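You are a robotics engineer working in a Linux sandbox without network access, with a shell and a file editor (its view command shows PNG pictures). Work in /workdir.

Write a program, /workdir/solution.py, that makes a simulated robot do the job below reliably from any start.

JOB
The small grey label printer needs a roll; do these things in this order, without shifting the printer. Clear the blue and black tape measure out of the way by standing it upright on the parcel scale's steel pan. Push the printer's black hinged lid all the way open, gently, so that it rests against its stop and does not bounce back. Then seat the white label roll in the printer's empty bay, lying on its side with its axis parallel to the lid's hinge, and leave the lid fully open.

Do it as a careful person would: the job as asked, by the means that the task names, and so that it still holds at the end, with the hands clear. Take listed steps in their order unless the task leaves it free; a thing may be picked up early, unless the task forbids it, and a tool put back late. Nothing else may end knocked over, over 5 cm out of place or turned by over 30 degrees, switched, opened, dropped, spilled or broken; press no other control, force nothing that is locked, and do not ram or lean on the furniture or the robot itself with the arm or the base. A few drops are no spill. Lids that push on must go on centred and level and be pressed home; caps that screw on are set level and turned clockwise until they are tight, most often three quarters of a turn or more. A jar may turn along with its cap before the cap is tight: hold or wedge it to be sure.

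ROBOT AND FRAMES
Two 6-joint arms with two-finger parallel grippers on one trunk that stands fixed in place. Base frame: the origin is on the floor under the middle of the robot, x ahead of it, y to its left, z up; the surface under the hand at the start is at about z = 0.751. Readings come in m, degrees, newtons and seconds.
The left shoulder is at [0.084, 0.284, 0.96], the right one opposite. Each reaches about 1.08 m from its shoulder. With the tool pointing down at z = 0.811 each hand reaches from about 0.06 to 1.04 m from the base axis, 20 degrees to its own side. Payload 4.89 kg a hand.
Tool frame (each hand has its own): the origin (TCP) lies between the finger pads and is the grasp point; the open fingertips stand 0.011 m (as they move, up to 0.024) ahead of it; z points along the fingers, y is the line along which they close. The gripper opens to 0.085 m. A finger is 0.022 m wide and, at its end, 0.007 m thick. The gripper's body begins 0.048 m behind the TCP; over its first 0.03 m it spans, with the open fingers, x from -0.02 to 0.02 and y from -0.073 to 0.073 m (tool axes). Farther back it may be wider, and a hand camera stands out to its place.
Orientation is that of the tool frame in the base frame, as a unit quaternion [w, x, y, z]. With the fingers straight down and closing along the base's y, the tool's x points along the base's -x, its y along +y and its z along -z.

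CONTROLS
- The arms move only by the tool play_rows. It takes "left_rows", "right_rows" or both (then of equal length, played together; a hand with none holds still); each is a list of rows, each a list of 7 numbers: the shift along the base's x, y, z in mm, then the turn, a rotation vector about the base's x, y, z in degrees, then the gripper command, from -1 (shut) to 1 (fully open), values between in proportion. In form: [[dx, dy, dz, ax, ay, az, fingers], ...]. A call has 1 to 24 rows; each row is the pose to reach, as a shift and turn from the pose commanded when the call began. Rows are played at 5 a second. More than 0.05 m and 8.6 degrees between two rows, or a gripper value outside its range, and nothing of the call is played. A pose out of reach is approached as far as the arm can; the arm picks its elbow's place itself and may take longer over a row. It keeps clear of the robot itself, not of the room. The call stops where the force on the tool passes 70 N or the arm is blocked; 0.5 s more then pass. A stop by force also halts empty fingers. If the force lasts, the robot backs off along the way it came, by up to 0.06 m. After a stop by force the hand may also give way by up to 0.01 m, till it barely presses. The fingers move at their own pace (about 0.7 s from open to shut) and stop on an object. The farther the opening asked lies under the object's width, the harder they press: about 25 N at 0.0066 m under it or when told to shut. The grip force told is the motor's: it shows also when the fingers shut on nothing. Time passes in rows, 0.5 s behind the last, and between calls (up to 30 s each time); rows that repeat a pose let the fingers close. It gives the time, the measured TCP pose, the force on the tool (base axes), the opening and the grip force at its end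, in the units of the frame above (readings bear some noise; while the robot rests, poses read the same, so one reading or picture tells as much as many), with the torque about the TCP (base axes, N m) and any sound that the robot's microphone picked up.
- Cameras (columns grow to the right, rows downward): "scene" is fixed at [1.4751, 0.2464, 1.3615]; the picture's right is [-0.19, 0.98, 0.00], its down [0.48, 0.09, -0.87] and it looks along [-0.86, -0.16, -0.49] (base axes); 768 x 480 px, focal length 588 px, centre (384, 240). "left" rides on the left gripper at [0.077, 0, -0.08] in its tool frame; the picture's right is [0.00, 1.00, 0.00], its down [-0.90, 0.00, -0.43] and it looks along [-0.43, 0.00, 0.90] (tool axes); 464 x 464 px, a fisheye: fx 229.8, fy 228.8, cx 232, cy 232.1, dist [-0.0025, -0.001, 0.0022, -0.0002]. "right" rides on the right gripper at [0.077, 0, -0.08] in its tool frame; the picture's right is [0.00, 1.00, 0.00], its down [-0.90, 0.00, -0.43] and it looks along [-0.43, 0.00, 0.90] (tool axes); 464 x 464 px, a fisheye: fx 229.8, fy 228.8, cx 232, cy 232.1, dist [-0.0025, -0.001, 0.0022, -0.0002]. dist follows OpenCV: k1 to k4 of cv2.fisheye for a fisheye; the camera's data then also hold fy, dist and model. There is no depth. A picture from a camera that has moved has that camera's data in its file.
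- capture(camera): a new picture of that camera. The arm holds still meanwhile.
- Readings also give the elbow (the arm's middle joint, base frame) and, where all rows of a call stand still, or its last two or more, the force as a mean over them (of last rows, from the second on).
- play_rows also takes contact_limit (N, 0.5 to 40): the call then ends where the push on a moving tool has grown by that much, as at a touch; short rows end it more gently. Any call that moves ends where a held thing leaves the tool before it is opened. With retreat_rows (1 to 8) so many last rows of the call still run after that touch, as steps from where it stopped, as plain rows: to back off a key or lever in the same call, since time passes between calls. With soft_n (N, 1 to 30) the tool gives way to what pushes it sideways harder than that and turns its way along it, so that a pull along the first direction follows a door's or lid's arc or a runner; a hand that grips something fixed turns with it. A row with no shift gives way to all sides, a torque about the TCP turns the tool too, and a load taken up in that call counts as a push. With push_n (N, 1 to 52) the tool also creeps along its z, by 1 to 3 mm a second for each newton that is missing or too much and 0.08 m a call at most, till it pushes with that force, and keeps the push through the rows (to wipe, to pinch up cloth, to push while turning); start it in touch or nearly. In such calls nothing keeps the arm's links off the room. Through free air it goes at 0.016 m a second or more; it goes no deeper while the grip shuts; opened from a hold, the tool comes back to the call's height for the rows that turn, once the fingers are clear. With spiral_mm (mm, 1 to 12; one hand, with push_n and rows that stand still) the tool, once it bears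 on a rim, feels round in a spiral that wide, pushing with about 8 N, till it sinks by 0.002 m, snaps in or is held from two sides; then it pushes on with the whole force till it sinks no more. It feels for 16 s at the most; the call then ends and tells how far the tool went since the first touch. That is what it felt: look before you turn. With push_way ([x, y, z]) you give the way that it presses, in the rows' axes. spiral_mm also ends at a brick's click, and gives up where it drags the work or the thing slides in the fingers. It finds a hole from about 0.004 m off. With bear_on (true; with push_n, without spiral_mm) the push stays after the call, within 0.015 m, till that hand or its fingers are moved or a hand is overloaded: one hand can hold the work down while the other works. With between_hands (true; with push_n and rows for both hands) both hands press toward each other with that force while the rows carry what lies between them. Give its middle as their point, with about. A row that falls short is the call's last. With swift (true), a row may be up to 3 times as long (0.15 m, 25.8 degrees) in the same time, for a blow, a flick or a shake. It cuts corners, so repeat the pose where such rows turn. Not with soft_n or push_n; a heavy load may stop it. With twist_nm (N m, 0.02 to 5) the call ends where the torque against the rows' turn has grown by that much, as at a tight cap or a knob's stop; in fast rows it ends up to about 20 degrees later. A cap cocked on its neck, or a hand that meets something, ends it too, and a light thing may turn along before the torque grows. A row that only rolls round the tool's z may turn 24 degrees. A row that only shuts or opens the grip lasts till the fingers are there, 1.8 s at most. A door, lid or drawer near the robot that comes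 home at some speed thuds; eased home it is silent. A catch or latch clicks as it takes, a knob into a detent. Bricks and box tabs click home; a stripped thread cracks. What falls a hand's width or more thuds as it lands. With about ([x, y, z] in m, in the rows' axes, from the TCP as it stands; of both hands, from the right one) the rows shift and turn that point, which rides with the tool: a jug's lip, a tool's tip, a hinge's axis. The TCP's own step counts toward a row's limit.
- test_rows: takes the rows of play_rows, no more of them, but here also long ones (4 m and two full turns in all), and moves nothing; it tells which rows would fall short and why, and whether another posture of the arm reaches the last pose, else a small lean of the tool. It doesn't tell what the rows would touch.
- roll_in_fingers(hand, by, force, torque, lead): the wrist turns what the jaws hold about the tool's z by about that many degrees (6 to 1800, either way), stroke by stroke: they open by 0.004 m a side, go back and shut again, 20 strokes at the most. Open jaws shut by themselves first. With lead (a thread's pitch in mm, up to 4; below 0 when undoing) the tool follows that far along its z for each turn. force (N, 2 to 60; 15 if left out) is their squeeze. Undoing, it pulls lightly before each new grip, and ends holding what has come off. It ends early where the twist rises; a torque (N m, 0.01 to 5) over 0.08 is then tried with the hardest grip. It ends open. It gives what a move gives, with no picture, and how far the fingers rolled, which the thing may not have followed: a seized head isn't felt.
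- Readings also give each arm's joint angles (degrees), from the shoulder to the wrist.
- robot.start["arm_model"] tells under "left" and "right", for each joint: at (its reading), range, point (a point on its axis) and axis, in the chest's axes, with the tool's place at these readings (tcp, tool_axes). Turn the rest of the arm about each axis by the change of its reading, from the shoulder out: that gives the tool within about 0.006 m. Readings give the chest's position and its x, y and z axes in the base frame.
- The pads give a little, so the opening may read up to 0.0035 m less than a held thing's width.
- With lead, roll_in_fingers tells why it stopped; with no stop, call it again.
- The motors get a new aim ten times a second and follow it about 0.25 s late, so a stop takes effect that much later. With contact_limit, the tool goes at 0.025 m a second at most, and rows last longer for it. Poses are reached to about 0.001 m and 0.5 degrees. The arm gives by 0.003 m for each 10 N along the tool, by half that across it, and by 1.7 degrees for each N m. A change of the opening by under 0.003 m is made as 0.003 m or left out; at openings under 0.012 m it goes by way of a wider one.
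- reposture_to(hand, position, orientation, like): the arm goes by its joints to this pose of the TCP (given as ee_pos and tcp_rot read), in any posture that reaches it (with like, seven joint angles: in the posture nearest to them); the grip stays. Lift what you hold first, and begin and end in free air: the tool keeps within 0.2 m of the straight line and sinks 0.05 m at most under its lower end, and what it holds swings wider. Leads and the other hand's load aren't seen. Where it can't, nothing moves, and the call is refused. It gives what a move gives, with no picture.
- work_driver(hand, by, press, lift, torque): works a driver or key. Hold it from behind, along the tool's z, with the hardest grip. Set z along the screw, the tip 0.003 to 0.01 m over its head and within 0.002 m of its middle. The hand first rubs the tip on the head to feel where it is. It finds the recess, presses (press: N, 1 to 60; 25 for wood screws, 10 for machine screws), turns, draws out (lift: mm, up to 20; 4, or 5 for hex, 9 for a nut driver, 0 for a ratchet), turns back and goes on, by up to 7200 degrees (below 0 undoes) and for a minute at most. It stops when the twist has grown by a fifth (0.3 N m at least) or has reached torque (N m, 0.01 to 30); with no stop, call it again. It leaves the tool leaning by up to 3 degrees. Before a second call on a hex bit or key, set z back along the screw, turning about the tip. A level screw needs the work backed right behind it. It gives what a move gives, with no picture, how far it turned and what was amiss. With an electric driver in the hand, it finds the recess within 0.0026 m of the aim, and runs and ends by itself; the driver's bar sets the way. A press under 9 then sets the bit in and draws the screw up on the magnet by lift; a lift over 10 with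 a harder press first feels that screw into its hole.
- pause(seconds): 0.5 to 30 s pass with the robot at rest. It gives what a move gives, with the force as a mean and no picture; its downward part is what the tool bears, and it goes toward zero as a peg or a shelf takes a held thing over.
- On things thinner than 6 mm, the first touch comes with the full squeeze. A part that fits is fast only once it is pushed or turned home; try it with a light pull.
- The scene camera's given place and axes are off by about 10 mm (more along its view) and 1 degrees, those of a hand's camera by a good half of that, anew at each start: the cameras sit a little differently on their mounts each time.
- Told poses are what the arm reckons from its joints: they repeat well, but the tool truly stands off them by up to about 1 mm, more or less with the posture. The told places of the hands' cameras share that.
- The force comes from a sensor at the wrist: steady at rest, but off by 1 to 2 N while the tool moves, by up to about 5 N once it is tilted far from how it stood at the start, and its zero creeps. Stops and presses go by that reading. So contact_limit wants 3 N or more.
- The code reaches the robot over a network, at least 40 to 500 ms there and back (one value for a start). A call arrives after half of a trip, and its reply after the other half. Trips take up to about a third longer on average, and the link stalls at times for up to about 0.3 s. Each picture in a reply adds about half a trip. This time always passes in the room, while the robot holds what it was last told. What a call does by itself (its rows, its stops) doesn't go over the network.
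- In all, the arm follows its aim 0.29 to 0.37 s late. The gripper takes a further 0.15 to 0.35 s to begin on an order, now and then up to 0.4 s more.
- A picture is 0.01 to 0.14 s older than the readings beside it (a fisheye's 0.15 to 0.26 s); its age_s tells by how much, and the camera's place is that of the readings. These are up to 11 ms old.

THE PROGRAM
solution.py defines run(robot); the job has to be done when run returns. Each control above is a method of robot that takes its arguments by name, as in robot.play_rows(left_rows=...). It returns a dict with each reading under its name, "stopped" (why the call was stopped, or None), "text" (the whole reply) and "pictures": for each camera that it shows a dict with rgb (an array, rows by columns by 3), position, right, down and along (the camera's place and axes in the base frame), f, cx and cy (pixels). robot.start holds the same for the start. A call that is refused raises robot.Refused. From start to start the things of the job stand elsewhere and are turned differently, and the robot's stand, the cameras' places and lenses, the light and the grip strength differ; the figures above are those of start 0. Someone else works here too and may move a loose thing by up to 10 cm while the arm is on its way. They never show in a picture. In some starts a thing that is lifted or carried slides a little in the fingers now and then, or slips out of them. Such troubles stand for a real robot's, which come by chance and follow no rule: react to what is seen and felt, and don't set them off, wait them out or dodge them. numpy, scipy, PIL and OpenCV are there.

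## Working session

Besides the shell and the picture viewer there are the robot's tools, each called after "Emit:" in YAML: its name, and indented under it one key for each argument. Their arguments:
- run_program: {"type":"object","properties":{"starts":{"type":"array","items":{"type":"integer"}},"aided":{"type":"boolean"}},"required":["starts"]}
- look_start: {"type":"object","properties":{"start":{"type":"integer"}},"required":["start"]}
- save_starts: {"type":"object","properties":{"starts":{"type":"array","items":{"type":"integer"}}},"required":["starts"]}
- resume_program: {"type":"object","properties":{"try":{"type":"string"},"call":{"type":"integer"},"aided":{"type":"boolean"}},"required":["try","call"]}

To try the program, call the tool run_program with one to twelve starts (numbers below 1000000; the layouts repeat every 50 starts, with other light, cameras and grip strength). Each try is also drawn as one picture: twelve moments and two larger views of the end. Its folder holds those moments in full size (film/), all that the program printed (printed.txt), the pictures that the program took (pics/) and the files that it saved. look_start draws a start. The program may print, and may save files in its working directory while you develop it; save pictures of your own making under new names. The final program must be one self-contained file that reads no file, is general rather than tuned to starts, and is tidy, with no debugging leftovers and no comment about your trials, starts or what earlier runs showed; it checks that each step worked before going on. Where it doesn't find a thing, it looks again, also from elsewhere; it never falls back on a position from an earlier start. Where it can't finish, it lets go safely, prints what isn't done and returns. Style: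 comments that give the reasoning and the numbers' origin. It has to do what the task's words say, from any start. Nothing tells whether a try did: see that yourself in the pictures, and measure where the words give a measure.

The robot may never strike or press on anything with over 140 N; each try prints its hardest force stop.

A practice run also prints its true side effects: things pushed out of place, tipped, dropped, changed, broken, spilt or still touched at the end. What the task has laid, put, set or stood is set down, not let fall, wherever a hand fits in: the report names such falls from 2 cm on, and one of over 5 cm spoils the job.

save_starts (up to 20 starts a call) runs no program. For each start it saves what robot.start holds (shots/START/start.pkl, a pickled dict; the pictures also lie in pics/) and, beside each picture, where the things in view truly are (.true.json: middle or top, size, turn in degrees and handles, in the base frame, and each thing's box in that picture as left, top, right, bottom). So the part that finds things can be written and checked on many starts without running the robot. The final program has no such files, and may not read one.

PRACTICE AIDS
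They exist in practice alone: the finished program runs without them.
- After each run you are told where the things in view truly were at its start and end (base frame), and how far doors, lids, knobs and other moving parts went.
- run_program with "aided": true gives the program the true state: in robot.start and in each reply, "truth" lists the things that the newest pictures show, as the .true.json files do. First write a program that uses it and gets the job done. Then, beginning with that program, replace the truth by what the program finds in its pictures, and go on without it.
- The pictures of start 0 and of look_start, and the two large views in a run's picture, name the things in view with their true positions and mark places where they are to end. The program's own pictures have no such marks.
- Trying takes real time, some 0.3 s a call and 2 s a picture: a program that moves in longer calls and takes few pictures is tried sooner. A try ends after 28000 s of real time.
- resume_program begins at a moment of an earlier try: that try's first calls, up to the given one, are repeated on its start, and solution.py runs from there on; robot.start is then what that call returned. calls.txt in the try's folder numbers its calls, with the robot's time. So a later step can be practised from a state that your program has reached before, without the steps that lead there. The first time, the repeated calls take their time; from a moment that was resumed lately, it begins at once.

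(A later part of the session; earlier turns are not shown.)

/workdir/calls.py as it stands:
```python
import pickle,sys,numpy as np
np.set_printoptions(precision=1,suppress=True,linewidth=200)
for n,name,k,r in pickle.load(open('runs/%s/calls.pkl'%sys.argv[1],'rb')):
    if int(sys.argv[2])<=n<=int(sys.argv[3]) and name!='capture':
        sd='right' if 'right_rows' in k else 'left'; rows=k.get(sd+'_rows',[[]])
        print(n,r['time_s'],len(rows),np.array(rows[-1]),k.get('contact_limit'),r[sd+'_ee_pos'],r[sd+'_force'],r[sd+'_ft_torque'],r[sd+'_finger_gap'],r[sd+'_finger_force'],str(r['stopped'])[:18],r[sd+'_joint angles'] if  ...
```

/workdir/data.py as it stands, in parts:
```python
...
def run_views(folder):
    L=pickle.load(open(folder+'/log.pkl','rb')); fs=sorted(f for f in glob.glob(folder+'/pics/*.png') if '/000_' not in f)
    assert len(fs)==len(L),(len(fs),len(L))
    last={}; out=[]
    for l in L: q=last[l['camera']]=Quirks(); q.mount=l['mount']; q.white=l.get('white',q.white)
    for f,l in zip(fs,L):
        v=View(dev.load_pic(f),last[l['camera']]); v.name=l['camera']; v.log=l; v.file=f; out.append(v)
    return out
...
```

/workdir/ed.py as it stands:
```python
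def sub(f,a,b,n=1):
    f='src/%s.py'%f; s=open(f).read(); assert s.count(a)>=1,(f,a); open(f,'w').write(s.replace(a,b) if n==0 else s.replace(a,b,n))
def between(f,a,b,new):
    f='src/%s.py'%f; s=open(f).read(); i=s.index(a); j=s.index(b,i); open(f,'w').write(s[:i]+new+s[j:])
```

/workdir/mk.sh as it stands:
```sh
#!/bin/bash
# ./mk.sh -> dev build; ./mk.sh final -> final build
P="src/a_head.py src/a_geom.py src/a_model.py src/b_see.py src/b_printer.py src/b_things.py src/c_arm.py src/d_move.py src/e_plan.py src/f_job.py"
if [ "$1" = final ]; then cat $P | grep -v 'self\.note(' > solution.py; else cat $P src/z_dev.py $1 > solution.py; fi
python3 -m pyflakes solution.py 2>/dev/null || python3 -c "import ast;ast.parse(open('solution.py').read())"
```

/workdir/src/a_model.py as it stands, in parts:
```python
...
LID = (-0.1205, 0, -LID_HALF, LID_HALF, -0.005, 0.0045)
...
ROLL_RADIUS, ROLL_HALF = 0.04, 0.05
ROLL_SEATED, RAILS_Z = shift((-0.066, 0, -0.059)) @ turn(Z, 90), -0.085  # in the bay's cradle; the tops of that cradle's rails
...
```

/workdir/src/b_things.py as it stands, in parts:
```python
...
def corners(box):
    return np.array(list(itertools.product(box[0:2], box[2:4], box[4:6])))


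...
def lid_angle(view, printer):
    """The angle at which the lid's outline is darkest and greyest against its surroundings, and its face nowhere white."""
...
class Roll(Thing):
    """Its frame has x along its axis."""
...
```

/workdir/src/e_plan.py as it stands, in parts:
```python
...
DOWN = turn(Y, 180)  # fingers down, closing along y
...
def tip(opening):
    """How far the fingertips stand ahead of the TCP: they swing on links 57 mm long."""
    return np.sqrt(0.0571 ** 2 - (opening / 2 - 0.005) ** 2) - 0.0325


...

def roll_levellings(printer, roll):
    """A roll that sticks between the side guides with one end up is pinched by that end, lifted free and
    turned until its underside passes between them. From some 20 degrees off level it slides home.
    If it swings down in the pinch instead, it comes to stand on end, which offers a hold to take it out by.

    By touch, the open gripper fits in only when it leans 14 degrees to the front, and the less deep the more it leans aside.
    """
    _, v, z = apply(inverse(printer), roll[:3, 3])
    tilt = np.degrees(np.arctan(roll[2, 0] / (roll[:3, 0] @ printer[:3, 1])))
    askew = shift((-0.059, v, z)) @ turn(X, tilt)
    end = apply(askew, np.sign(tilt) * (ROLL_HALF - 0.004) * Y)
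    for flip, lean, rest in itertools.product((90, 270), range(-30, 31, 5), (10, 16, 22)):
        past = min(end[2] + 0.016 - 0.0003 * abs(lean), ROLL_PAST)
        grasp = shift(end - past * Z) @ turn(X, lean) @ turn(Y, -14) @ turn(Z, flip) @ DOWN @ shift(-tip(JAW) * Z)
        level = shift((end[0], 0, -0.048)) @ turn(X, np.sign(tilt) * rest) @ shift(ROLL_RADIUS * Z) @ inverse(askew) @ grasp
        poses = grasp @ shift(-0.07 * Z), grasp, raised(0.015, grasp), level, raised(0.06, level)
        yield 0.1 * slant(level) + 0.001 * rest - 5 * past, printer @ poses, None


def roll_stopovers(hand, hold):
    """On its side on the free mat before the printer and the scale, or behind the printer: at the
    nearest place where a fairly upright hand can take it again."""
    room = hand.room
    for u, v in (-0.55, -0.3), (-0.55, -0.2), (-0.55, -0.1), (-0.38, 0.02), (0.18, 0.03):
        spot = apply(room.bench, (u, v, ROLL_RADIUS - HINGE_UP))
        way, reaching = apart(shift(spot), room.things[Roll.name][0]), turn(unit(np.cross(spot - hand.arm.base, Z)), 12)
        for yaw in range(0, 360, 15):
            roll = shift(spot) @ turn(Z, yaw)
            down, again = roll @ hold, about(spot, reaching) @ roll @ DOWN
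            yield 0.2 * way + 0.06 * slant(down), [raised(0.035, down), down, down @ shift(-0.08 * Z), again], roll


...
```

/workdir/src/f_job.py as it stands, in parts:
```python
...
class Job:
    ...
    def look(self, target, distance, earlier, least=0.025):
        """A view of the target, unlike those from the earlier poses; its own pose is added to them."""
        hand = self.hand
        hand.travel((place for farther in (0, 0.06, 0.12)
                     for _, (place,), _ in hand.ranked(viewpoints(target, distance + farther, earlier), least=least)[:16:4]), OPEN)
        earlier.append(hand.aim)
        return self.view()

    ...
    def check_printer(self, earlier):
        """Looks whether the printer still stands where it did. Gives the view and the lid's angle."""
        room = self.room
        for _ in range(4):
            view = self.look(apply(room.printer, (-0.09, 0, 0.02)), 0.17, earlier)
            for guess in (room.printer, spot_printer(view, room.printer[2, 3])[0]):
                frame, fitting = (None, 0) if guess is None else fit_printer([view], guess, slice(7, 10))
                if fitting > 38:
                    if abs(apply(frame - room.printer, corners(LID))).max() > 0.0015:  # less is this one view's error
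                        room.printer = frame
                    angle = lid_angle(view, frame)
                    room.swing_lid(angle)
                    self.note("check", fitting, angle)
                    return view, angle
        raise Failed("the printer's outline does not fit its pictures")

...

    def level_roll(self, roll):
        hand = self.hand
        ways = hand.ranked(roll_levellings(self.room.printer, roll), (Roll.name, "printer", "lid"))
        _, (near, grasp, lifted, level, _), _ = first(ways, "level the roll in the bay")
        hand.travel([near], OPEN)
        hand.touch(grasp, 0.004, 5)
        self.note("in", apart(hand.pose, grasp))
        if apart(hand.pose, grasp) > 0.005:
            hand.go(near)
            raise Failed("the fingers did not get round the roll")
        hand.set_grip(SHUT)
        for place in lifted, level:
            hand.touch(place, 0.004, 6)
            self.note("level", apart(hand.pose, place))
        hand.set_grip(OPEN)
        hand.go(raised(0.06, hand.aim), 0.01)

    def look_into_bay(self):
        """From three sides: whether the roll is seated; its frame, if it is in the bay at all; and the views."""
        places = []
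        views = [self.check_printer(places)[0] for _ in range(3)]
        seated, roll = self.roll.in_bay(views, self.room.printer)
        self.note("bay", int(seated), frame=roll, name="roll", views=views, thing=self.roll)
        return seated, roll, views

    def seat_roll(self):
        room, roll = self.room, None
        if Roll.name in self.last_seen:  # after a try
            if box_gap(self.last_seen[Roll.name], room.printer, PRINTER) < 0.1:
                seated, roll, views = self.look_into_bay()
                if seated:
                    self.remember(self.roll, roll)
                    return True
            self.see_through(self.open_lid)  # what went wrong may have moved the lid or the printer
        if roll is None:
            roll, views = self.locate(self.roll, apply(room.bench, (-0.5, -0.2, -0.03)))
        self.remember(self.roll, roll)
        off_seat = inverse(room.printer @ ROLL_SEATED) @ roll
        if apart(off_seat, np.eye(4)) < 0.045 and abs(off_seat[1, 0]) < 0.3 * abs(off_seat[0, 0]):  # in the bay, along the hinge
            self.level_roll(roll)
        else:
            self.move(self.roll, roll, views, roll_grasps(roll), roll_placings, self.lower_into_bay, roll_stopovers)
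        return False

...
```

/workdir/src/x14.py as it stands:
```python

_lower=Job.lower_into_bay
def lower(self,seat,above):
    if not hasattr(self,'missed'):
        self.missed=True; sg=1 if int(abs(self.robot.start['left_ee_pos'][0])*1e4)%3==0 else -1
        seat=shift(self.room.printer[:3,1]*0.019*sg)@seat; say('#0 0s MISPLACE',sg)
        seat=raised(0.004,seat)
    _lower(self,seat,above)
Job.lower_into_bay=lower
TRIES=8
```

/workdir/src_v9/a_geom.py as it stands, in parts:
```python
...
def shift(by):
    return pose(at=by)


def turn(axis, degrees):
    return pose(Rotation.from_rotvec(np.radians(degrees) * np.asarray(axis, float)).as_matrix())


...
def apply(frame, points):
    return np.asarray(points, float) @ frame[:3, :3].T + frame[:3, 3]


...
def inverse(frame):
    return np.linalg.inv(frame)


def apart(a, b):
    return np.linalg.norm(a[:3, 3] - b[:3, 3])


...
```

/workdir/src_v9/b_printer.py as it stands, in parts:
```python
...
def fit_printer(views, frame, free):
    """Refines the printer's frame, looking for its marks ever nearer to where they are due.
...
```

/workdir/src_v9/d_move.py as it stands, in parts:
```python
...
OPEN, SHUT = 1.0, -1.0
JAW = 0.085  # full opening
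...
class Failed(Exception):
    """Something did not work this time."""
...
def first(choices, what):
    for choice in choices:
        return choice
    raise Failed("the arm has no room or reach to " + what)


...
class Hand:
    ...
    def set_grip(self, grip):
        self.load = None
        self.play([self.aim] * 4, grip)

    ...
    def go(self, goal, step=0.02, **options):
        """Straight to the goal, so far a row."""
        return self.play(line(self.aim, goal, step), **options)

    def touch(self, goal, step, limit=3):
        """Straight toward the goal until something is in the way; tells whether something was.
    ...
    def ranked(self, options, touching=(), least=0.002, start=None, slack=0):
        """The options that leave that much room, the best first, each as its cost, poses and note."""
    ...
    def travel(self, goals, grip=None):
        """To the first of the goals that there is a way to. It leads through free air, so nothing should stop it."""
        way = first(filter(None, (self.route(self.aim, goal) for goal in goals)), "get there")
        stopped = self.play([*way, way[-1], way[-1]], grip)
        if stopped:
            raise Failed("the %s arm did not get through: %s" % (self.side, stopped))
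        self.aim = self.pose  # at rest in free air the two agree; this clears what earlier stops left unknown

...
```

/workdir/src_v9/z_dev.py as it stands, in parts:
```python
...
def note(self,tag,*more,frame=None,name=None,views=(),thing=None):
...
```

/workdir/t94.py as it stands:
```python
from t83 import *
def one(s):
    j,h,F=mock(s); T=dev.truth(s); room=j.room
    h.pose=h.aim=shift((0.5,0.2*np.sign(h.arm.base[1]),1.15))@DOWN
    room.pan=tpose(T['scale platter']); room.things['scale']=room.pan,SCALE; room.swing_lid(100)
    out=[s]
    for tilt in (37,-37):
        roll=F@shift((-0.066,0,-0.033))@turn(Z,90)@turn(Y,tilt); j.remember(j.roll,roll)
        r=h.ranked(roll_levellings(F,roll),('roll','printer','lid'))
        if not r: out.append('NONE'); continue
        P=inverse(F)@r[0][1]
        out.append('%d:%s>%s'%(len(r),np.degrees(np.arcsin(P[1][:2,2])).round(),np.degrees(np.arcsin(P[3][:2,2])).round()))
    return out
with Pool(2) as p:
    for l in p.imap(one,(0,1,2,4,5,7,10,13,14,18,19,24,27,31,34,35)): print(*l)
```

```bash
cd /workdir && python3 calls.py 052_start1 102 110; echo; python3 calls.py 052_start1 140 145; echo;  python3 calls.py 052_start0 118 126; python3 calls.py 052_start14 137 139; python3 - <<'E'
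from PIL import Image
import glob
fs=sorted(glob.glob('/workdir/runs/052_start1/pics/*_left.png'))[-4:-1]
im=Image.new('RGB',(464*3,464))
for i,k in enumerate(fs): im.paste(Image.open(k),(464*(i%3),464*(i//3)))
im.save('/workdir/m.png')
E
```

```text
102 280.2 4 [ 0.  0.  0.  0.  0.  0. -1.] None [0.4568, -0.1627, 0.7787] [-0.5, 0.1, -0.1] [0.02, -0.1, 0.01] 0.0792 27.9 None 
103 281.9 4 [ 0.  0. 30.  0.  0.  0. -1.] None [0.4566, -0.1624, 0.8085] [-0.7, 0.3, -4.5] [-0.04, -0.09, -0.02] 0.0792 27.4 None 
104 306.0 22 [305.2 419.8 135.8  -4.8  -7.1  71.6  -1. ] 5 [0.762, 0.2572, 0.9441] [-0.1, -0.1, -4.0] [0.0, -0.01, 0.0] 0.0792 27.2 None 
105 312.6 8 [97.7  3.1  0.5  0.4  0.2  0.3 -1. ] 5 [0.8592, 0.2602, 0.9448] [-0.3, 0.3, -4.1] [-0.04, -0.03, -0.03] 0.0792 27.9 None 
106 314.3 4 [ 11.9  19.5 -26.2  -0.3  -0.   -0.2  -1. ] None [0.872, 0.2797, 0.9189] [-0.3, -0.4, -4.2] [0.05, -0.04, 0.02] 0.0792 27.8 None 
107 316.9 15 [  0.   0. -60.  -0.   0.  -0.  -1.] 3.5 [0.872, 0.2796, 0.8903] [0.0, 0.0, -0.3] [-0.01, 0.0, -0.01] 0.0804 0.0 stopped in row 10  
108 317.8 24 [ -0.7   0.1 -23.8   0.2   0.1  -0.1  -1. ] 4.0 [0.8689, 0.2776, 0.9023] [-7.5, -2.0, 12.5] [0.0, 0.07, 0.16] 0.0452 9.3 stopped in row 1 ( 
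109 321.1 4 [0. 0. 0. 0. 0. 0. 1.] None [0.8701, 0.2782, 0.9002] [-0.3, -0.4, -0.2] [0.04, -0.02, 0.01] 0.0852 0.1 None 
110 324.0 10 [-11.2  -5.5  48.4   0.    0.    0.    1. ] 6.0 [0.8607, 0.2737, 0.9415] [0.0, -0.1, -0.7] [0.01, 0.01, -0.01] 0.0852 0.1 None 

140 399.7 14 [ 24.7  24.7 -60.6  -0.   -0.   -0.    1. ] 4.0 [0.8744, 0.2606, 0.8585] [-0.5, -0.4, 0.1] [0.02, -0.03, 0.03] 0.0852 0.1 None 
141 402.4 4 [ 0.  0.  0.  0.  0.  0. -1.] None [0.8741, 0.2604, 0.8585] [-1.7, -1.0, 2.5] [-0.11, -0.07, 0.02] 0.0796 27.2 None 
142 404.0 4 [ 0.  0. 30.  0.  0.  0. -1.] None [0.8742, 0.261, 0.8872] [-0.3, -0.7, -4.4] [0.11, -0.05, 0.02] 0.0796 27.6 None 
143 414.3 24 [-257.   -20.3  -22.8   44.5   74.8  -77.6   -1. ] 5 [0.7793, 0.2525, 0.9793] [0.5, -1.8, 1.2] [0.05, 0.03, 0.08] 0.0324 26.9 stopped in row 10  
144 416.8 4 [0. 0. 0. 0. 0. 0. 1.] None [0.7792, 0.2526, 0.9794] [0.2, -1.0, 0.3] [0.11, 0.05, 0.1] 0.0848 0.1 None 
145 419.8 11 [-13.4 -26.6  40.2   0.    0.    0.    1. ] 6.0 [0.7659, 0.2264, 1.0197] [-0.1, -0.8, -0.4] [0.14, 0.01, 0.04] 0.0848 0.1 None 

118 359.5 18 [ 16.6   0.1 -68.    0.1  -0.   -0.    1. ] 5.0 [0.8879, 0.1931, 0.8724] [0.4, 0.8, 0.8] [-0.12, 0.09, -0.05] 0.0845 0.0 stopped in row 18  
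119 362.2 10 [ 2.4 -0.5 -8.9  0.1 -0.1 -0.1  1. ] 5.5 [0.8889, 0.1922, 0.8693] [0.2, 0.9, 1.5] [-0.14, 0.12, -0.04] 0.0845 0.0 stopped in row 9 ( 
120 364.4 7 [ 1.4  0.4 -5.8  0.  -0.1 -0.   1. ] 5.5 [0.8895, 0.1928, 0.8683] [0.2, 1.1, 1.1] [-0.17, 0.06, -0.06] 0.0845 0.0 stopped in row 7 ( 
121 366.6 4 [ 0.  0.  0.  0.  0.  0. -1.] None [0.8888, 0.1925, 0.8689] [-1.3, 0.2, 1.2] [-0.1, 0.1, -0.04] 0.0828 24.4 None 
122 368.1 3 [ 0.8 -0.2 10.2 -0.1 -0.3 -0.1 -1. ] 6.0 [0.8897, 0.1928, 0.8781] [-0.9, 0.8, -1.9] [-0.21, 0.04, -0.05] 0.0828 24.8 None 
123 370.1 4 [ -0.2   4.  -14.9  27.1   1.1  -0.   -1. ] 6.0 [0.8896, 0.1942, 0.8693] [1.9, -0.7, 2.4] [-0.15, 0.19, 0.06] 0.0823 24.8 stopped in row 4 ( 
124 372.2 7 [ 0.5  2.5 -5.7  5.7  0.9  0.1 -1. ] 6.5 [0.8897, 0.1944, 0.868] [2.4, -0.1, -1.0] [-0.29, 0.15, -0.11] 0.0828 25.0 stopped in row 6 ( 
125 374.0 4 [0. 0. 0. 0. 0. 0. 1.] None [0.8908, 0.1951, 0.8683] [3.0, 0.9, 0.5] [-0.18, 0.14, 0.0] 0.0847 0.0 None 
126 376.2 6 [ 0.  0. 60.  0.  0.  0.  1.] None [0.8898, 0.1956, 0.9278] [0.9, 1.3, 0.1] [-0.15, 0.13, -0.07] 0.0852 0.1 None 
137 416.2 9 [  22.2    8.5 -122.2   -4.7   -4.9  -28.9    1. ] None [0.8292, 0.1512, 0.929] [-0.1, 0.0, 0.0] [-0.02, -0.03, 0.06] 0.0836 0.1 None 
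138 420.4 18 [ 16.9  -0.1 -67.8  -0.4  -0.4   0.1   1. ] 5.0 [0.8437, 0.1496, 0.8752] [0.4, -1.1, 1.3] [-0.08, -0.04, -0.03] 0.084 0.3 stopped in row 17  
139 422.5 15 [  2.4   1.5 -14.    0.2   0.6   0.5   1. ] 5.5 [0.8434, 0.1495, 0.8754] [1.1, -1.5, 2.0] [-0.08, -0.12, -0.08] 0.084 1.7 stopped in row 6 ( 
```

View /workdir/m.png

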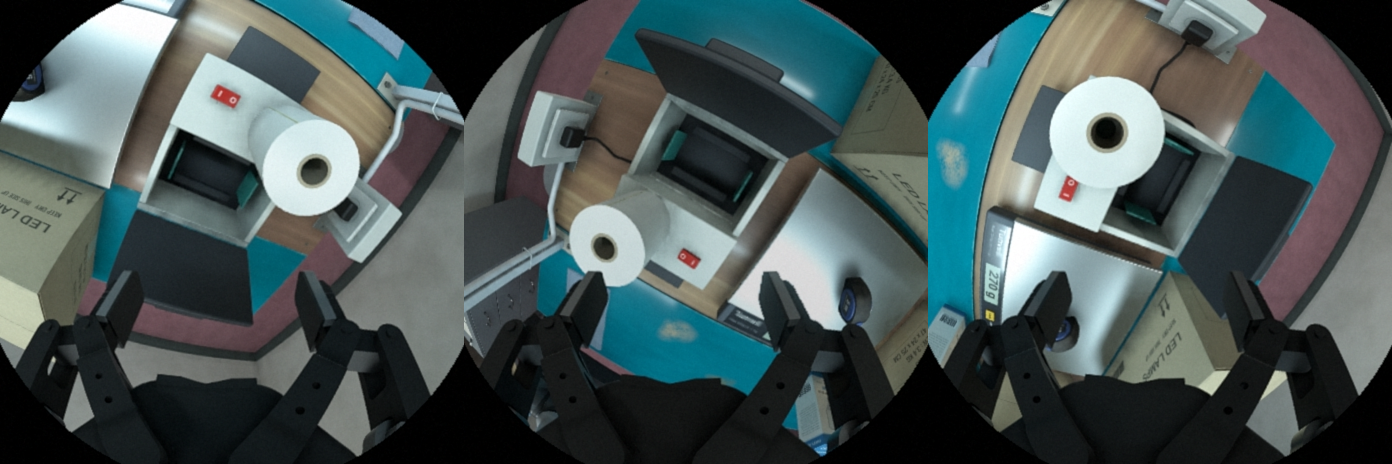

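```bash
cd /workdir && grep -n "def fit_printer" -A48 src/b_printer.py | cut -d- -f2- ; cat > t99.py <<'E'
from data import *
V=run_views('runs/052_start1')[-12:]
for v in V:
    F=v.log['printer']; fr,fit=fit_printer([v],F,slice(7,10))
    out=[v.log['n'],fit,round(1000*abs(apply(fr-F,corners(LID))).max(),1),lid_angle(v,F),'| displaced guess:']
    for D in (shift((0.015,0,0)),shift((0,0.015,0)),shift((0,-0.03,0)),shift((-0.03,0,0)),turn(Z,8)):
        G=F@D; fr,fit=fit_printer([v],G,slice(7,10)); out.append((fit,round(1000*abs(apply(fr-G,corners(LID))).max())))
    print(*out)
E
./mk.sh; python3 t99.py | sed 's/np.int64//g'
```

```text
88:def fit_printer(views, frame, free):
    """Refines the printer's frame, looking for its marks ever nearer to where they are due.

    free picks what may change, of: the camera's mount (0 to 5; changed in place), the printer's
    height (6), place (7, 8) and turn (9). Also tells how many marks then fit to within a pixel.
    """
    mount = views[0].quirks.mount
    first = np.r_[mount, np.zeros(4)]

    def moved(values):
        state = first.copy()
        state[free] = values
        mount[:] = state[:6]
        return frame @ shift(state[[7, 8, 6]]) @ turn(Z, 100 * state[9])

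    def misses(values, marks):
        trial = moved(values)
        return np.concatenate([printer_misses(view, trial, shown) for view, shown in zip(views, marks)])

    def costs(change, marks, leniency):  # marks far off count less, and what the marks leave open stays as it is
        off = misses(values + change, marks)
        return np.r_[off / (1 + off ** 2) ** leniency, 0.5 * mount / MOUNT_SPREAD, 10 * change]

    values = first[free]
    for slack, leniency in ((0.02, 0.25), (0.007, 0.35), (0.004, 0.4), (0.002, 0.4)):
        marks = [printer_marks(view, moved(values), slack) for view in views]
        values = values + optimize.least_squares(costs, 0 * values, args=(marks, leniency), x_scale=0.004, max_nfev=40).x
    return moved(values), np.sum(abs(misses(values, marks)) < 1)
166 36 0.4 101.0 | displaced guess: ((36), 15) ((36), 15) ((30), 2) ((10), 2) ((29), 33)
169 31 1.0 100.5 | displaced guess: ((31), 16) ((31), 15) ((23), 8) ((10), 1) ((23), 23)
171 26 0.9 99.5 | displaced guess: ((27), 16) ((26), 16) ((7), 15) ((10), 1) ((26), 17)
174 33 0.2 100.5 | displaced guess: ((33), 15) ((33), 15) ((19), 0) ((10), 1) ((33), 18)
176 33 0.4 100.5 | displaced guess: ((33), 15) ((33), 15) ((19), 1) ((10), 1) ((33), 18)
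179 27 0.6 100.0 | displaced guess: ((27), 15) ((27), 16) ((2), 18) ((10), 1) ((27), 17)
181 36 0.9 102.5 | displaced guess: ((36), 15) ((36), 16) ((24), 5) ((15), 1) ((36), 17)
183 36 0.3 101.5 | displaced guess: ((36), 15) ((36), 15) ((25), 1) ((9), 2) ((27), 33)
185 36 0.4 101.5 | displaced guess: ((36), 15) ((36), 15) ((26), 2) ((10), 2) ((27), 13)
188 31 0.7 100.0 | displaced guess: ((31), 16) ((31), 15) ((21), 8) ((10), 1) ((21), 24)
190 27 0.5 100.0 | displaced guess: ((6), 30) ((27), 15) ((2), 18) ((10), 2) ((27), 17)
193 33 0.2 100.5 | displaced guess: ((33), 15) ((33), 15) ((19), 1) ((10), 1) ((33), 18)
```

```bash
cd /workdir && cat > e_tmp.py <<'E'
from ed import *
between('e_plan','def roll_levellings','def roll_stopovers','''def roll_pinches(printer, roll):
    """A roll that sticks between the side guides offers only the rim of its upper end. It swings in that pinch,
    so it is drawn up and over till it stands on the cradle's rails.

    By touch, the open gripper fits in only when it leans 14 degrees to the front, and the less deep the more it leans aside.
    """
    _, v, z = apply(inverse(printer) @ roll, np.sign(roll[2, 0]) * (ROLL_HALF - 0.004) * X)
    rise = RAILS_Z + 2 * ROLL_HALF + 0.003 - z
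    for flip, lean in itertools.product((90, 270), range(-30, 31, 10)):
        tips = -0.059, v, max(z - 0.008, 0.0003 * abs(lean) - 0.016)
        pinch = shift(tips) @ turn(X, lean) @ turn(Y, -14) @ turn(Z, flip) @ DOWN @ shift(-tip(JAW) * Z)
        poses = pinch @ shift(-0.07 * Z), pinch, shift((-0.002, 0, rise)) @ pinch, shift((-0.005, -v, rise)) @ pinch
        yield 0.0005 * abs(lean), printer @ poses, None


''')
between('f_job','    def level_roll','    def look_into_bay','''    def stand_roll_up(self, roll):
        """A roll that has fallen into the bay askew gives no hold to take it out by until it stands on end."""
        hand = self.hand
        pinches = hand.ranked(roll_pinches(self.room.printer, roll), (Roll.name, "printer", "lid"))
        _, (near, pinch, *drawn), _ = first(pinches, "get at the roll in the bay")
        hand.travel([near], OPEN)
        hand.touch(pinch, 0.004, 5)
        self.note("in", apart(hand.pose, pinch))
        if apart(hand.pose, pinch) > 0.005:
            hand.go(near)
            raise Failed("the fingers did not get round the roll")
        hand.set_grip(SHUT)
        for place in drawn:
            hand.touch(place, 0.004, 6)
            self.note("level", apart(hand.pose, place))
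        hand.set_grip(OPEN)
        hand.go(hand.aim @ shift(-0.05 * Z), 0.01)

''')
sub('f_job','self.level_roll(roll)','self.stand_roll_up(roll)')
sub('f_job','''        for _ in range(4):
            view = self.look(apply(room.printer, (-0.09''','''        for least in 38, 38, 32, 28:  # of 60 marks; a roll that has fallen onto its top hides nearly half
            view = self.look(apply(room.printer, (-0.09''')
sub('f_job','if fitting > 38:','if fitting > least:')
sub('f_job','''abs(off_seat[1, 0]) < 0.3 * abs(off_seat[0, 0]):  # in the bay, along the hinge''','''abs(off_seat[1, 0]) < 0.25 < abs(off_seat[0, 0]):  # in the bay, one end on a guide''')
E
python3 e_tmp.py; sed -i 's/roll_levellings/roll_pinches/' t94.py; ./mk.sh && python3 t94.py | tr '\n' ';'; sed -i 's/0.019\*sg/0.016*sg/; s/%3==0/%2==0/' src/x14.py; ./mk.sh src/x14.py
```

```text
0 8:[14. 10.]>[14. 10.] 6:[14. 19.]>[14. 19.];1 8:[14. 10.]>[14. 10.] 6:[14. 19.]>[14. 19.];2 6:[14. 10.]>[14. 10.] 6:[14. 19.]>[14. 19.];4 NONE 2:[14. 29.]>[14. 29.];5 2:[14. 10.]>[14. 10.] 4:[14. 19.]>[14. 19.];7 6:[14. 19.]>[14. 19.] 4:[14. 29.]>[14. 29.];10 6:[14. 19.]>[14. 19.] 4:[14. 29.]>[14. 29.];13 12:[14. -0.]>[14. -0.] 14:[14. -0.]>[14. -0.];14 6:[14. 19.]>[14. 19.] 4:[14. 29.]>[14. 29.];18 6:[14. 19.]>[14. 19.] 4:[14. 29.]>[14. 29.];19 10:[14. -0.]>[14. -0.] 12:[14. -0.]>[14. -0.];24 6:[14. 19.]>[14. 19.] 4:[14. 29.]>[14. 29.];27 6:[14. 29.]>[14. 29.] 4:[14. 29.]>[14. 29.];31 6:[14. 29.]>[14. 29.] 4:[14. 29.]>[14. 29.];34 4:[14. 19.]>[14. 19.] 4:[14. 29.]>[14. 29.];35 4:[14. 10.]>[14. 10.] 6:[14. 19.]>[14. 19.];
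```

Emit:
run_program:
  starts: [50,51,52,57,60,63,64,81]
  aided: true

```text
start 50: the program ran to its end; ended at 613 s after 198 calls; force stops 0; side effects: none; picture: runs/053_start50/film.png
truly, at the start (base frame, m): tape measure middle [0.889, 0.233, 0.904], turned -88.0 degrees; scale platter top [0.848, -0.099, 0.807], turned -88.0 degrees; printer lid middle [0.888, 0.233, 0.865], turned to -0.0 degrees (shut 0.0, open 100.0); label roll middle [0.359, 0.141, 0.786], turned 122.0 degrees; daylight lamp box middle [0.565, -0.32, 0.859], turned -88.0 degrees; short carton flap middle [0.818, -0.366, 1.044], turned to 120.0 degrees (shut 0.0, open 120.0); tare button middle [0.686, -0.168, 0.795], slid to -0.0 (shut 0.0, open 0.003); scale switch middle [0.689, -0.233, 0.795], turned to 8.0 degrees (shut -8.0, open 8.0); cleaning rag middle [0.385, 0.334, 0.748], its own corners [[0.244, 0.375, 0.747], [0.245, 0.372, 0.749], [0.501, 0.417, 0.749], [0.501, 0.419, 0.747]], 52% lying open; parcel scale middle [0.818, -0.1, 0.778], turned -88.0 degrees; daylight lamp box middle [0.569, -0.455, 0.859], turned -83.0 degrees; daylight lamp box middle [0.764, -0.441, 0.87], turned 2.0 degrees; print button middle [0.773, 0.273, 0.874], slid to -0.0 (shut 0.0, open 0.003); printer switch middle [0.776, 0.183, 0.874], turned to -8.0 degrees (shut -8.0, open 8.0)
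truly, at the end (base frame, m): tape measure middle [0.841, -0.096, 0.841], turned -166.0 degrees; scale platter top [0.848, -0.099, 0.807], turned -88.0 degrees; printer lid middle [0.961, 0.236, 0.925], turned to 100.0 degrees (shut 0.0, open 100.0); label roll middle [0.884, 0.231, 0.805], turned -88.0 degrees; long carton flap middle [0.681, -0.636, 1.049], turned to 120.0 degrees (shut 0.0, open 120.0); daylight lamp box middle [0.569, -0.455, 0.859], turned -83.0 degrees; daylight lamp box middle [0.577, -0.59, 0.859], turned -92.0 degrees; daylight lamp box middle [0.565, -0.32, 0.859], turned -88.0 degrees
truly, parts that move: printer lid turns from 0 (shut) to 100 (open) degrees: -0 at the start, -0 to 100 on the way, 100 at the end; short carton flap turns from 0 (shut) to 120 (open) degrees: 120 at the start, 120 to 120 on the way, 120 at the end; tare button slides from 0 (shut) to 3 (open) mm: -0 at the start, -0 to -0 on the way, -0 at the end; scale switch turns from -8 (shut) to 8 (open) degrees: 8 at the start, 8 to 8 on the way, 8 at the end; print button slides from 0 (shut) to 3 (open) mm: -0 at the start, -0 to -0 on the way, -0 at the end; printer switch turns from -8 (shut) to 8 (open) degrees: -8 at the start, -8 to -8 on the way, -8 at the end; long carton flap turns from 0 (shut) to 120 (open) degrees: 120 at the start, 120 to 120 on the way, 120 at the end; long carton flap turns from 0 (shut) to 120 (open) degrees: 120 at the start, 120 to 120 on the way, 120 at the end

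start 51: the program ran to its end; ended at 587 s after 192 calls; force stops 0; side effects: none; picture: runs/053_start51/film.png
truly, at the start (base frame, m): tape measure middle [0.872, 0.262, 0.905], turned -88.0 degrees; scale platter top [0.83, -0.07, 0.808], turned -88.0 degrees; printer lid middle [0.871, 0.262, 0.866], turned to -0.0 degrees (shut 0.0, open 100.0); label roll middle [0.457, -0.162, 0.787], turned 20.0 degrees; bench lamp switch middle [0.489, 0.485, 1.141], turned to 8.0 degrees (shut -8.0, open 8.0); cleaning rag middle [0.369, 0.364, 0.749], its own corners [[0.227, 0.406, 0.748], [0.229, 0.402, 0.75], [0.485, 0.447, 0.75], [0.485, 0.449, 0.748]], 52% lying open; print button middle [0.756, 0.303, 0.875], slid to -0.0 (shut 0.0, open 0.003); daylight lamp box middle [0.547, -0.291, 0.86], turned -88.0 degrees; printer switch middle [0.759, 0.213, 0.875], turned to -8.0 degrees (shut -8.0, open 8.0); short carton flap middle [0.8, -0.337, 1.045], turned to 120.0 degrees (shut 0.0, open 120.0)
truly, at the end (base frame, m): tape measure middle [0.826, -0.064, 0.842], turned -146.0 degrees; scale platter top [0.83, -0.07, 0.808], turned -88.0 degrees; printer lid middle [0.945, 0.264, 0.926], turned to 100.0 degrees (shut 0.0, open 100.0); label roll middle [0.867, 0.268, 0.807], turned 92.0 degrees; long carton flap middle [0.662, -0.607, 1.05], turned to 120.0 degrees (shut 0.0, open 120.0); daylight lamp box middle [0.55, -0.426, 0.86], turned -83.0 degrees; daylight lamp box middle [0.558, -0.56, 0.86], turned -92.0 degrees; daylight lamp box middle [0.561, -0.69, 0.86], turned -85.0 degrees
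truly, parts that move: printer lid turns from 0 (shut) to 100 (open) degrees: -0 at the start, -0 to 100 on the way, 100 at the end; bench lamp switch turns from -8 (shut) to 8 (open) degrees: 8 at the start, 8 to 8 on the way, 8 at the end; print button slides from 0 (shut) to 3 (open) mm: -0 at the start, -0 to -0 on the way, -0 at the end; printer switch turns from -8 (shut) to 8 (open) degrees: -8 at the start, -8 to -8 on the way, -8 at the end; short carton flap turns from 0 (shut) to 120 (open) degrees: 120 at the start, 120 to 120 on the way, 120 at the end; long carton flap turns from 0 (shut) to 120 (open) degrees: 120 at the start, 120 to 120 on the way, 120 at the end; tare button slides from 0 (shut) to 3 (open) mm: -0 at the start, -0 to -0 on the way, -0 at the end; scale switch turns from -8 (shut) to 8 (open) degrees: 8 at the start, 8 to 8 on the way, 8 at the end

start 52: the program ran to its end; ended at 705 s after 249 calls; force stops 0; side effects: none; picture: runs/053_start52/film.png
truly, at the start (base frame, m): tape measure middle [0.857, 0.166, 0.904], turned -92.0 degrees; scale platter top [0.791, -0.162, 0.808], turned -92.0 degrees; printer lid middle [0.856, 0.166, 0.866], turned to -0.0 degrees (shut 0.0, open 100.0); label roll middle [0.502, -0.071, 0.787], turned -41.0 degrees; bench lamp switch middle [0.491, 0.417, 1.14], turned to 8.0 degrees (shut -8.0, open 8.0); short carton flap middle [0.742, -0.426, 1.044], turned to 120.0 degrees (shut 0.0, open 120.0); daylight lamp box middle [0.493, -0.361, 0.86], turned -92.0 degrees; print button middle [0.744, 0.215, 0.874], slid to -0.0 (shut 0.0, open 0.003); printer switch middle [0.741, 0.125, 0.874], turned to -8.0 degrees (shut -8.0, open 8.0); tare button middle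 [0.625, -0.218, 0.795], slid to -0.0 (shut 0.0, open 0.003); cleaning rag middle [0.362, 0.305, 0.748], its own corners [[0.224, 0.356, 0.748], [0.226, 0.353, 0.749], [0.484, 0.379, 0.75], [0.484, 0.381, 0.748]], 52% lying open; scale switch middle [0.623, -0.283, 0.795], turned to 8.0 degrees (shut -8.0, open 8.0); daylight lamp box middle [0.486, -0.496, 0.86], turned -87.0 degrees; label printer middle [0.774, 0.169, 0.81], turned -92.0 degrees
truly, at the end (base frame, m): tape measure middle [0.785, -0.157, 0.841], turned -151.0 degrees; scale platter top [0.791, -0.162, 0.808], turned -92.0 degrees; printer lid middle [0.93, 0.165, 0.926], turned to 100.0 degrees (shut 0.0, open 100.0); label roll middle [0.853, 0.17, 0.806], turned -92.0 degrees; bench lamp switch middle [0.491, 0.417, 1.14], turned to 8.0 degrees (shut -8.0, open 8.0); long carton flap middle [0.584, -0.685, 1.049], turned to 120.0 degrees (shut 0.0, open 120.0); short carton flap middle [0.742, -0.426, 1.044], turned to 120.0 degrees (shut 0.0, open 120.0); daylight lamp box middle [0.486, -0.496, 0.86], turned -87.0 degrees; daylight lamp box middle [0.484, -0.631, 0.86], turned -96.0 degrees; daylight lamp box middle [0.493, -0.361, 0.86], turned -92.0 degrees
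truly, parts that move: printer lid turns from 0 (shut) to 100 (open) degrees: -0 at the start, -0 to 100 on the way, 100 at the end; bench lamp switch turns from -8 (shut) to 8 (open) degrees: 8 at the start, 8 to 8 on the way, 8 at the end; short carton flap turns from 0 (shut) to 120 (open) degrees: 120 at the start, 120 to 120 on the way, 120 at the end; print button slides from 0 (shut) to 3 (open) mm: -0 at the start, -0 to -0 on the way, -0 at the end; printer switch turns from -8 (shut) to 8 (open) degrees: -8 at the start, -8 to -8 on the way, -8 at the end; tare button slides from 0 (shut) to 3 (open) mm: -0 at the start, -0 to -0 on the way, -0 at the end; scale switch turns from -8 (shut) to 8 (open) degrees: 8 at the start, 8 to 8 on the way, 8 at the end; long carton flap turns from 0 (shut) to 120 (open) degrees: 120 at the start, 120 to 120 on the way, 120 at the end

start 57: the program ran to its end; ended at 651 s after 212 calls; force stops 0; side effects: none; picture: runs/053_start57/film.png
truly, at the start (base frame, m): tape measure middle [0.844, 0.201, 0.916], turned -88.0 degrees; scale platter top [0.724, -0.129, 0.819], turned 179.0 degrees; printer lid middle [0.842, 0.201, 0.877], turned to -0.0 degrees (shut 0.0, open 100.0); label roll middle [0.367, -0.183, 0.798], turned -86.0 degrees; bench lamp switch middle [0.46, 0.422, 1.152], turned to 8.0 degrees (shut -8.0, open 8.0); print button middle [0.727, 0.241, 0.886], slid to -0.0 (shut 0.0, open 0.003); printer switch middle [0.731, 0.151, 0.886], turned to -8.0 degrees (shut -8.0, open 8.0); scale switch middle [0.6, 0.037, 0.807], turned to 8.0 degrees (shut -8.0, open 8.0); cleaning rag middle [0.339, 0.3, 0.76], its own corners [[0.198, 0.341, 0.759], [0.2, 0.338, 0.761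], [0.455, 0.384, 0.761], [0.455, 0.385, 0.759]], 52% lying open; label printer middle [0.76, 0.197, 0.822], turned -88.0 degrees; tare button middle [0.665, 0.036, 0.807], slid to -0.0 (shut 0.0, open 0.003); label printer plug middle [0.774, 0.435, 0.831], turned 2.0 degrees
truly, at the end (base frame, m): tape measure middle [0.721, -0.131, 0.853], turned -122.0 degrees; scale platter top [0.724, -0.129, 0.819], turned 179.0 degrees; printer lid middle [0.918, 0.212, 0.937], turned to 100.0 degrees (shut 0.0, open 100.0); label roll middle [0.841, 0.204, 0.817], turned 95.0 degrees; bench lamp switch middle [0.46, 0.422, 1.152], turned to 8.0 degrees (shut -8.0, open 8.0); long carton flap middle [0.638, -0.669, 1.06], turned to 120.0 degrees (shut 0.0, open 120.0); daylight lamp box middle [0.525, -0.489, 0.871], turned -83.0 degrees; daylight lamp box middle [0.534, -0.623, 0.871], turned -92.0 degrees; daylight lamp box middle [0.522, -0.354, 0.871], turned -88.0 degrees; short carton flap middle [0.775, -0.399, 1.056], turned to 120.0 degrees (shut 0.0, open 120.0)
truly, parts that move: printer lid turns from 0 (shut) to 100 (open) degrees: -0 at the start, -0 to 100 on the way, 100 at the end; bench lamp switch turns from -8 (shut) to 8 (open) degrees: 8 at the start, 8 to 8 on the way, 8 at the end; print button slides from 0 (shut) to 3 (open) mm: -0 at the start, -0 to -0 on the way, -0 at the end; printer switch turns from -8 (shut) to 8 (open) degrees: -8 at the start, -8 to -8 on the way, -8 at the end; scale switch turns from -8 (shut) to 8 (open) degrees: 8 at the start, 8 to 8 on the way, 8 at the end; tare button slides from 0 (shut) to 3 (open) mm: -0 at the start, -0 to -0 on the way, -0 at the end; long carton flap turns from 0 (shut) to 120 (open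) degrees: 120 at the start, 120 to 120 on the way, 120 at the end; short carton flap turns from 0 (shut) to 120 (open) degrees: 120 at the start, 120 to 120 on the way, 120 at the end

start 60: the program ran to its end; ended at 649 s after 209 calls; force stops 0; side effects: none; picture: runs/053_start60/film.png
truly, at the start (base frame, m): tape measure middle [0.95, 0.273, 0.903], turned -83.0 degrees; scale platter top [0.92, -0.116, 0.806], turned -76.0 degrees; printer lid middle [0.949, 0.273, 0.864], turned to -0.0 degrees (shut 0.0, open 100.0); label roll middle [0.47, -0.049, 0.785], turned -145.0 degrees; bench lamp switch middle [0.551, 0.466, 1.139], turned to 8.0 degrees (shut -8.0, open 8.0); daylight lamp box middle [0.669, -0.303, 0.858], turned -83.0 degrees; cleaning rag middle [0.44, 0.336, 0.747], its own corners [[0.296, 0.367, 0.746], [0.298, 0.364, 0.748], [0.549, 0.428, 0.748], [0.55, 0.43, 0.746]], 52% lying open; tare button middle [0.775, -0.215, 0.794], slid to -0.0 (shut 0.0, open 0.003); print button middle [0.831, 0.305, 0.873], slid to -0.0 (shut 0.0, open 0.003); short carton flap middle [0.925, -0.329, 1.043], turned to 120.0 degrees (shut 0.0, open 120.0); scale switch middle [0.79, -0.278, 0.794], turned to 8.0 degrees (shut -8.0, open 8.0); daylight lamp box middle [0.682, -0.437, 0.858], turned -78.0 degrees
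truly, at the end (base frame, m): tape measure middle [0.859, -0.083, 0.84], turned -176.0 degrees; scale platter top [0.92, -0.116, 0.806], turned -76.0 degrees; printer lid middle [1.022, 0.281, 0.924], turned to 100.0 degrees (shut 0.0, open 100.0); label roll middle [0.628, 0.26, 0.795], turned -51.0 degrees; bench lamp switch middle [0.551, 0.466, 1.139], turned to 8.0 degrees (shut -8.0, open 8.0); long carton flap middle [0.808, -0.609, 1.048], turned to 120.0 degrees (shut 0.0, open 120.0)
truly, parts that move: printer lid turns from 0 (shut) to 100 (open) degrees: -0 at the start, -0 to 100 on the way, 100 at the end; bench lamp switch turns from -8 (shut) to 8 (open) degrees: 8 at the start, 8 to 8 on the way, 8 at the end; tare button slides from 0 (shut) to 3 (open) mm: -0 at the start, -0 to -0 on the way, -0 at the end; print button slides from 0 (shut) to 3 (open) mm: -0 at the start, -0 to -0 on the way, -0 at the end; short carton flap turns from 0 (shut) to 120 (open) degrees: 120 at the start, 120 to 120 on the way, 120 at the end; scale switch turns from -8 (shut) to 8 (open) degrees: 8 at the start, 8 to 8 on the way, 8 at the end; long carton flap turns from 0 (shut) to 120 (open) degrees: 120 at the start, -0.2 to 120 on the way, 120 at the end; printer switch turns from -8 (shut) to 8 (open) degrees: -8 at the start, -8 to -8 on the way, -8 at the end
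Giving up: the roll has moved. Not done: seat the roll.

start 63: the program ran to its end; ended at 641 s after 203 calls; force stops 0; side effects: none; picture: runs/053_start63/film.png
truly, at the start (base frame, m): tape measure middle [0.687, -0.065, 0.906], turned 52.0 degrees; scale platter top [0.933, 0.161, 0.809], turned 52.0 degrees; printer lid middle [0.688, -0.066, 0.867], turned to -0.0 degrees (shut 0.0, open 100.0); label roll middle [0.96, -0.207, 0.788], turned 58.0 degrees; long carton flap middle [0.697, 0.435, 0.996], turned to -0.2 degrees (shut 0.0, open 120.0); long carton flap middle [0.791, 0.361, 0.996], turned to -0.2 degrees (shut 0.0, open 120.0); label printer plug middle [0.588, -0.289, 0.821], turned 142.0 degrees; bench lamp switch middle [0.836, -0.483, 1.142], turned to 8.0 degrees (shut -8.0, open 8.0); print button middle [0.749, -0.171, 0.876], slid to -0.0 (shut 0.0, open 0.003); packed carton middle [0.744, 0.398, 0.872], turned 52.0 degrees
truly, at the end (base frame, m): tape measure middle [0.875, 0.099, 0.843], turned 30.0 degrees; scale platter top [0.933, 0.161, 0.809], turned 52.0 degrees; printer lid middle [0.63, -0.021, 0.927], turned to 100.0 degrees (shut 0.0, open 100.0); label roll middle [0.687, -0.073, 0.807], turned 52.0 degrees; long carton flap middle [0.697, 0.435, 0.996], turned to -0.2 degrees (shut 0.0, open 120.0); bench lamp switch middle [0.836, -0.483, 1.142], turned to 8.0 degrees (shut -8.0, open 8.0)
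truly, parts that move: printer lid turns from 0 (shut) to 100 (open) degrees: -0 at the start, -0 to 100 on the way, 100 at the end; long carton flap turns from 0 (shut) to 120 (open) degrees: -0.2 at the start, -0.2 to -0.2 on the way, -0.2 at the end; long carton flap turns from 0 (shut) to 120 (open) degrees: -0.2 at the start, -0.2 to -0.2 on the way, -0.2 at the end; bench lamp switch turns from -8 (shut) to 8 (open) degrees: 8 at the start, 8 to 8 on the way, 8 at the end; print button slides from 0 (shut) to 3 (open) mm: -0 at the start, -0 to -0 on the way, -0 at the end; long carton flap turns from 0 (shut) to 120 (open) degrees: -0.2 at the start, -0.2 to -0.2 on the way, -0.2 at the end; printer switch turns from -8 (shut) to 8 (open) degrees: -8 at the start, -8 to -8 on the way, -8 at the end; tare button slides from 0 (shut) to 3 (open) mm: -0 at the start, -0 to -0 on the way, -0 at the end

start 64: the program ran to its end; ended at 683 s after 217 calls; force stops 0; side effects: none; picture: runs/053_start64/film.png
truly, at the start (base frame, m): tape measure middle [0.846, 0.19, 0.899], turned -88.0 degrees; scale platter top [0.802, -0.158, 0.802], turned -88.0 degrees; printer lid middle [0.845, 0.19, 0.86], turned to -0.0 degrees (shut 0.0, open 100.0); label roll middle [0.261, -0.136, 0.781], turned 163.0 degrees; bench lamp switch middle [0.464, 0.414, 1.135], turned to 8.0 degrees (shut -8.0, open 8.0); print button middle [0.73, 0.23, 0.868], slid to -0.0 (shut 0.0, open 0.003); printer switch middle [0.733, 0.141, 0.869], turned to -8.0 degrees (shut -8.0, open 8.0); daylight lamp box middle [0.52, -0.362, 0.854], turned -88.0 degrees
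truly, at the end (base frame, m): tape measure middle [0.796, -0.153, 0.836], turned -146.0 degrees; scale platter top [0.802, -0.158, 0.802], turned -88.0 degrees; printer lid middle [0.918, 0.191, 0.92], turned to 100.0 degrees (shut 0.0, open 100.0); label roll middle [0.841, 0.191, 0.8], turned 92.0 degrees; bench lamp switch middle [0.464, 0.414, 1.135], turned to 8.0 degrees (shut -8.0, open 8.0); long carton flap middle [0.634, -0.679, 1.043], turned to 120.0 degrees (shut 0.0, open 120.0); daylight lamp box middle [0.523, -0.497, 0.854], turned -83.0 degrees; short carton flap middle [0.773, -0.409, 1.038], turned to 120.0 degrees (shut 0.0, open 120.0); daylight lamp box middle [0.52, -0.362, 0.854], turned -88.0 degrees; daylight lamp box middle [0.531, -0.632, 0.854], turned -92.0 degrees
truly, parts that move: printer lid turns from 0 (shut) to 100 (open) degrees: -0 at the start, -0 to 100 on the way, 100 at the end; bench lamp switch turns from -8 (shut) to 8 (open) degrees: 8 at the start, 8 to 8 on the way, 8 at the end; print button slides from 0 (shut) to 3 (open) mm: -0 at the start, -0 to -0 on the way, -0 at the end; printer switch turns from -8 (shut) to 8 (open) degrees: -8 at the start, -8 to -8 on the way, -8 at the end; long carton flap turns from 0 (shut) to 120 (open) degrees: 120 at the start, 120 to 120 on the way, 120 at the end; short carton flap turns from 0 (shut) to 120 (open) degrees: 120 at the start, 120 to 120 on the way, 120 at the end; tare button slides from 0 (shut) to 3 (open) mm: -0 at the start, -0 to -0 on the way, -0 at the end; long carton flap turns from 0 (shut) to 120 (open) degrees: 120 at the start, 120 to 120 on the way, 120 at the end

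start 81: the program ran to its end; ended at 694 s after 240 calls; force stops 0; side effects: none; picture: runs/053_start81/film.png
truly, at the start (base frame, m): tape measure middle [0.876, 0.244, 0.916], turned -84.0 degrees; scale platter top [0.855, -0.09, 0.82], turned -84.0 degrees; printer lid middle [0.874, 0.243, 0.877], turned to -0.0 degrees (shut 0.0, open 100.0); label roll middle [0.475, -0.131, 0.799], turned 167.0 degrees; bench lamp switch middle [0.479, 0.441, 1.152], turned to 8.0 degrees (shut -8.0, open 8.0); daylight lamp box middle [0.588, -0.329, 0.872], turned -84.0 degrees
truly, at the end (base frame, m): tape measure middle [0.857, -0.09, 0.853], turned -164.0 degrees; scale platter top [0.855, -0.09, 0.82], turned -84.0 degrees; printer lid middle [0.947, 0.251, 0.938], turned to 100.0 degrees (shut 0.0, open 100.0); label roll middle [0.87, 0.247, 0.818], turned -84.0 degrees; long carton flap middle [0.723, -0.637, 1.061], turned to 120.0 degrees (shut 0.0, open 120.0); daylight lamp box middle [0.6, -0.464, 0.872], turned -79.0 degrees; daylight lamp box middle [0.617, -0.598, 0.872], turned -88.0 degrees; daylight lamp box middle [0.588, -0.329, 0.872], turned -84.0 degrees
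truly, parts that move: printer lid turns from 0 (shut) to 100 (open) degrees: -0 at the start, -0 to 100 on the way, 100 at the end; bench lamp switch turns from -8 (shut) to 8 (open) degrees: 8 at the start, 8 to 8 on the way, 8 at the end; long carton flap turns from 0 (shut) to 120 (open) degrees: 120 at the start, 120 to 120 on the way, 120 at the end; printer switch turns from -8 (shut) to 8 (open) degrees: -8 at the start, -8 to -8 on the way, -8 at the end; print button slides from 0 (shut) to 3 (open) mm: -0 at the start, -0 to -0 on the way, -0 at the end; tare button slides from 0 (shut) to 3 (open) mm: -0 at the start, -0 to -0 on the way, -0 at the end; long carton flap turns from 0 (shut) to 120 (open) degrees: 120 at the start, 120 to 120 on the way, 120 at the end; long carton flap turns from 0 (shut) to 120 (open) degrees: -0.2 at the start, -0.2 to -0.2 on the way, -0.2 at the end
```

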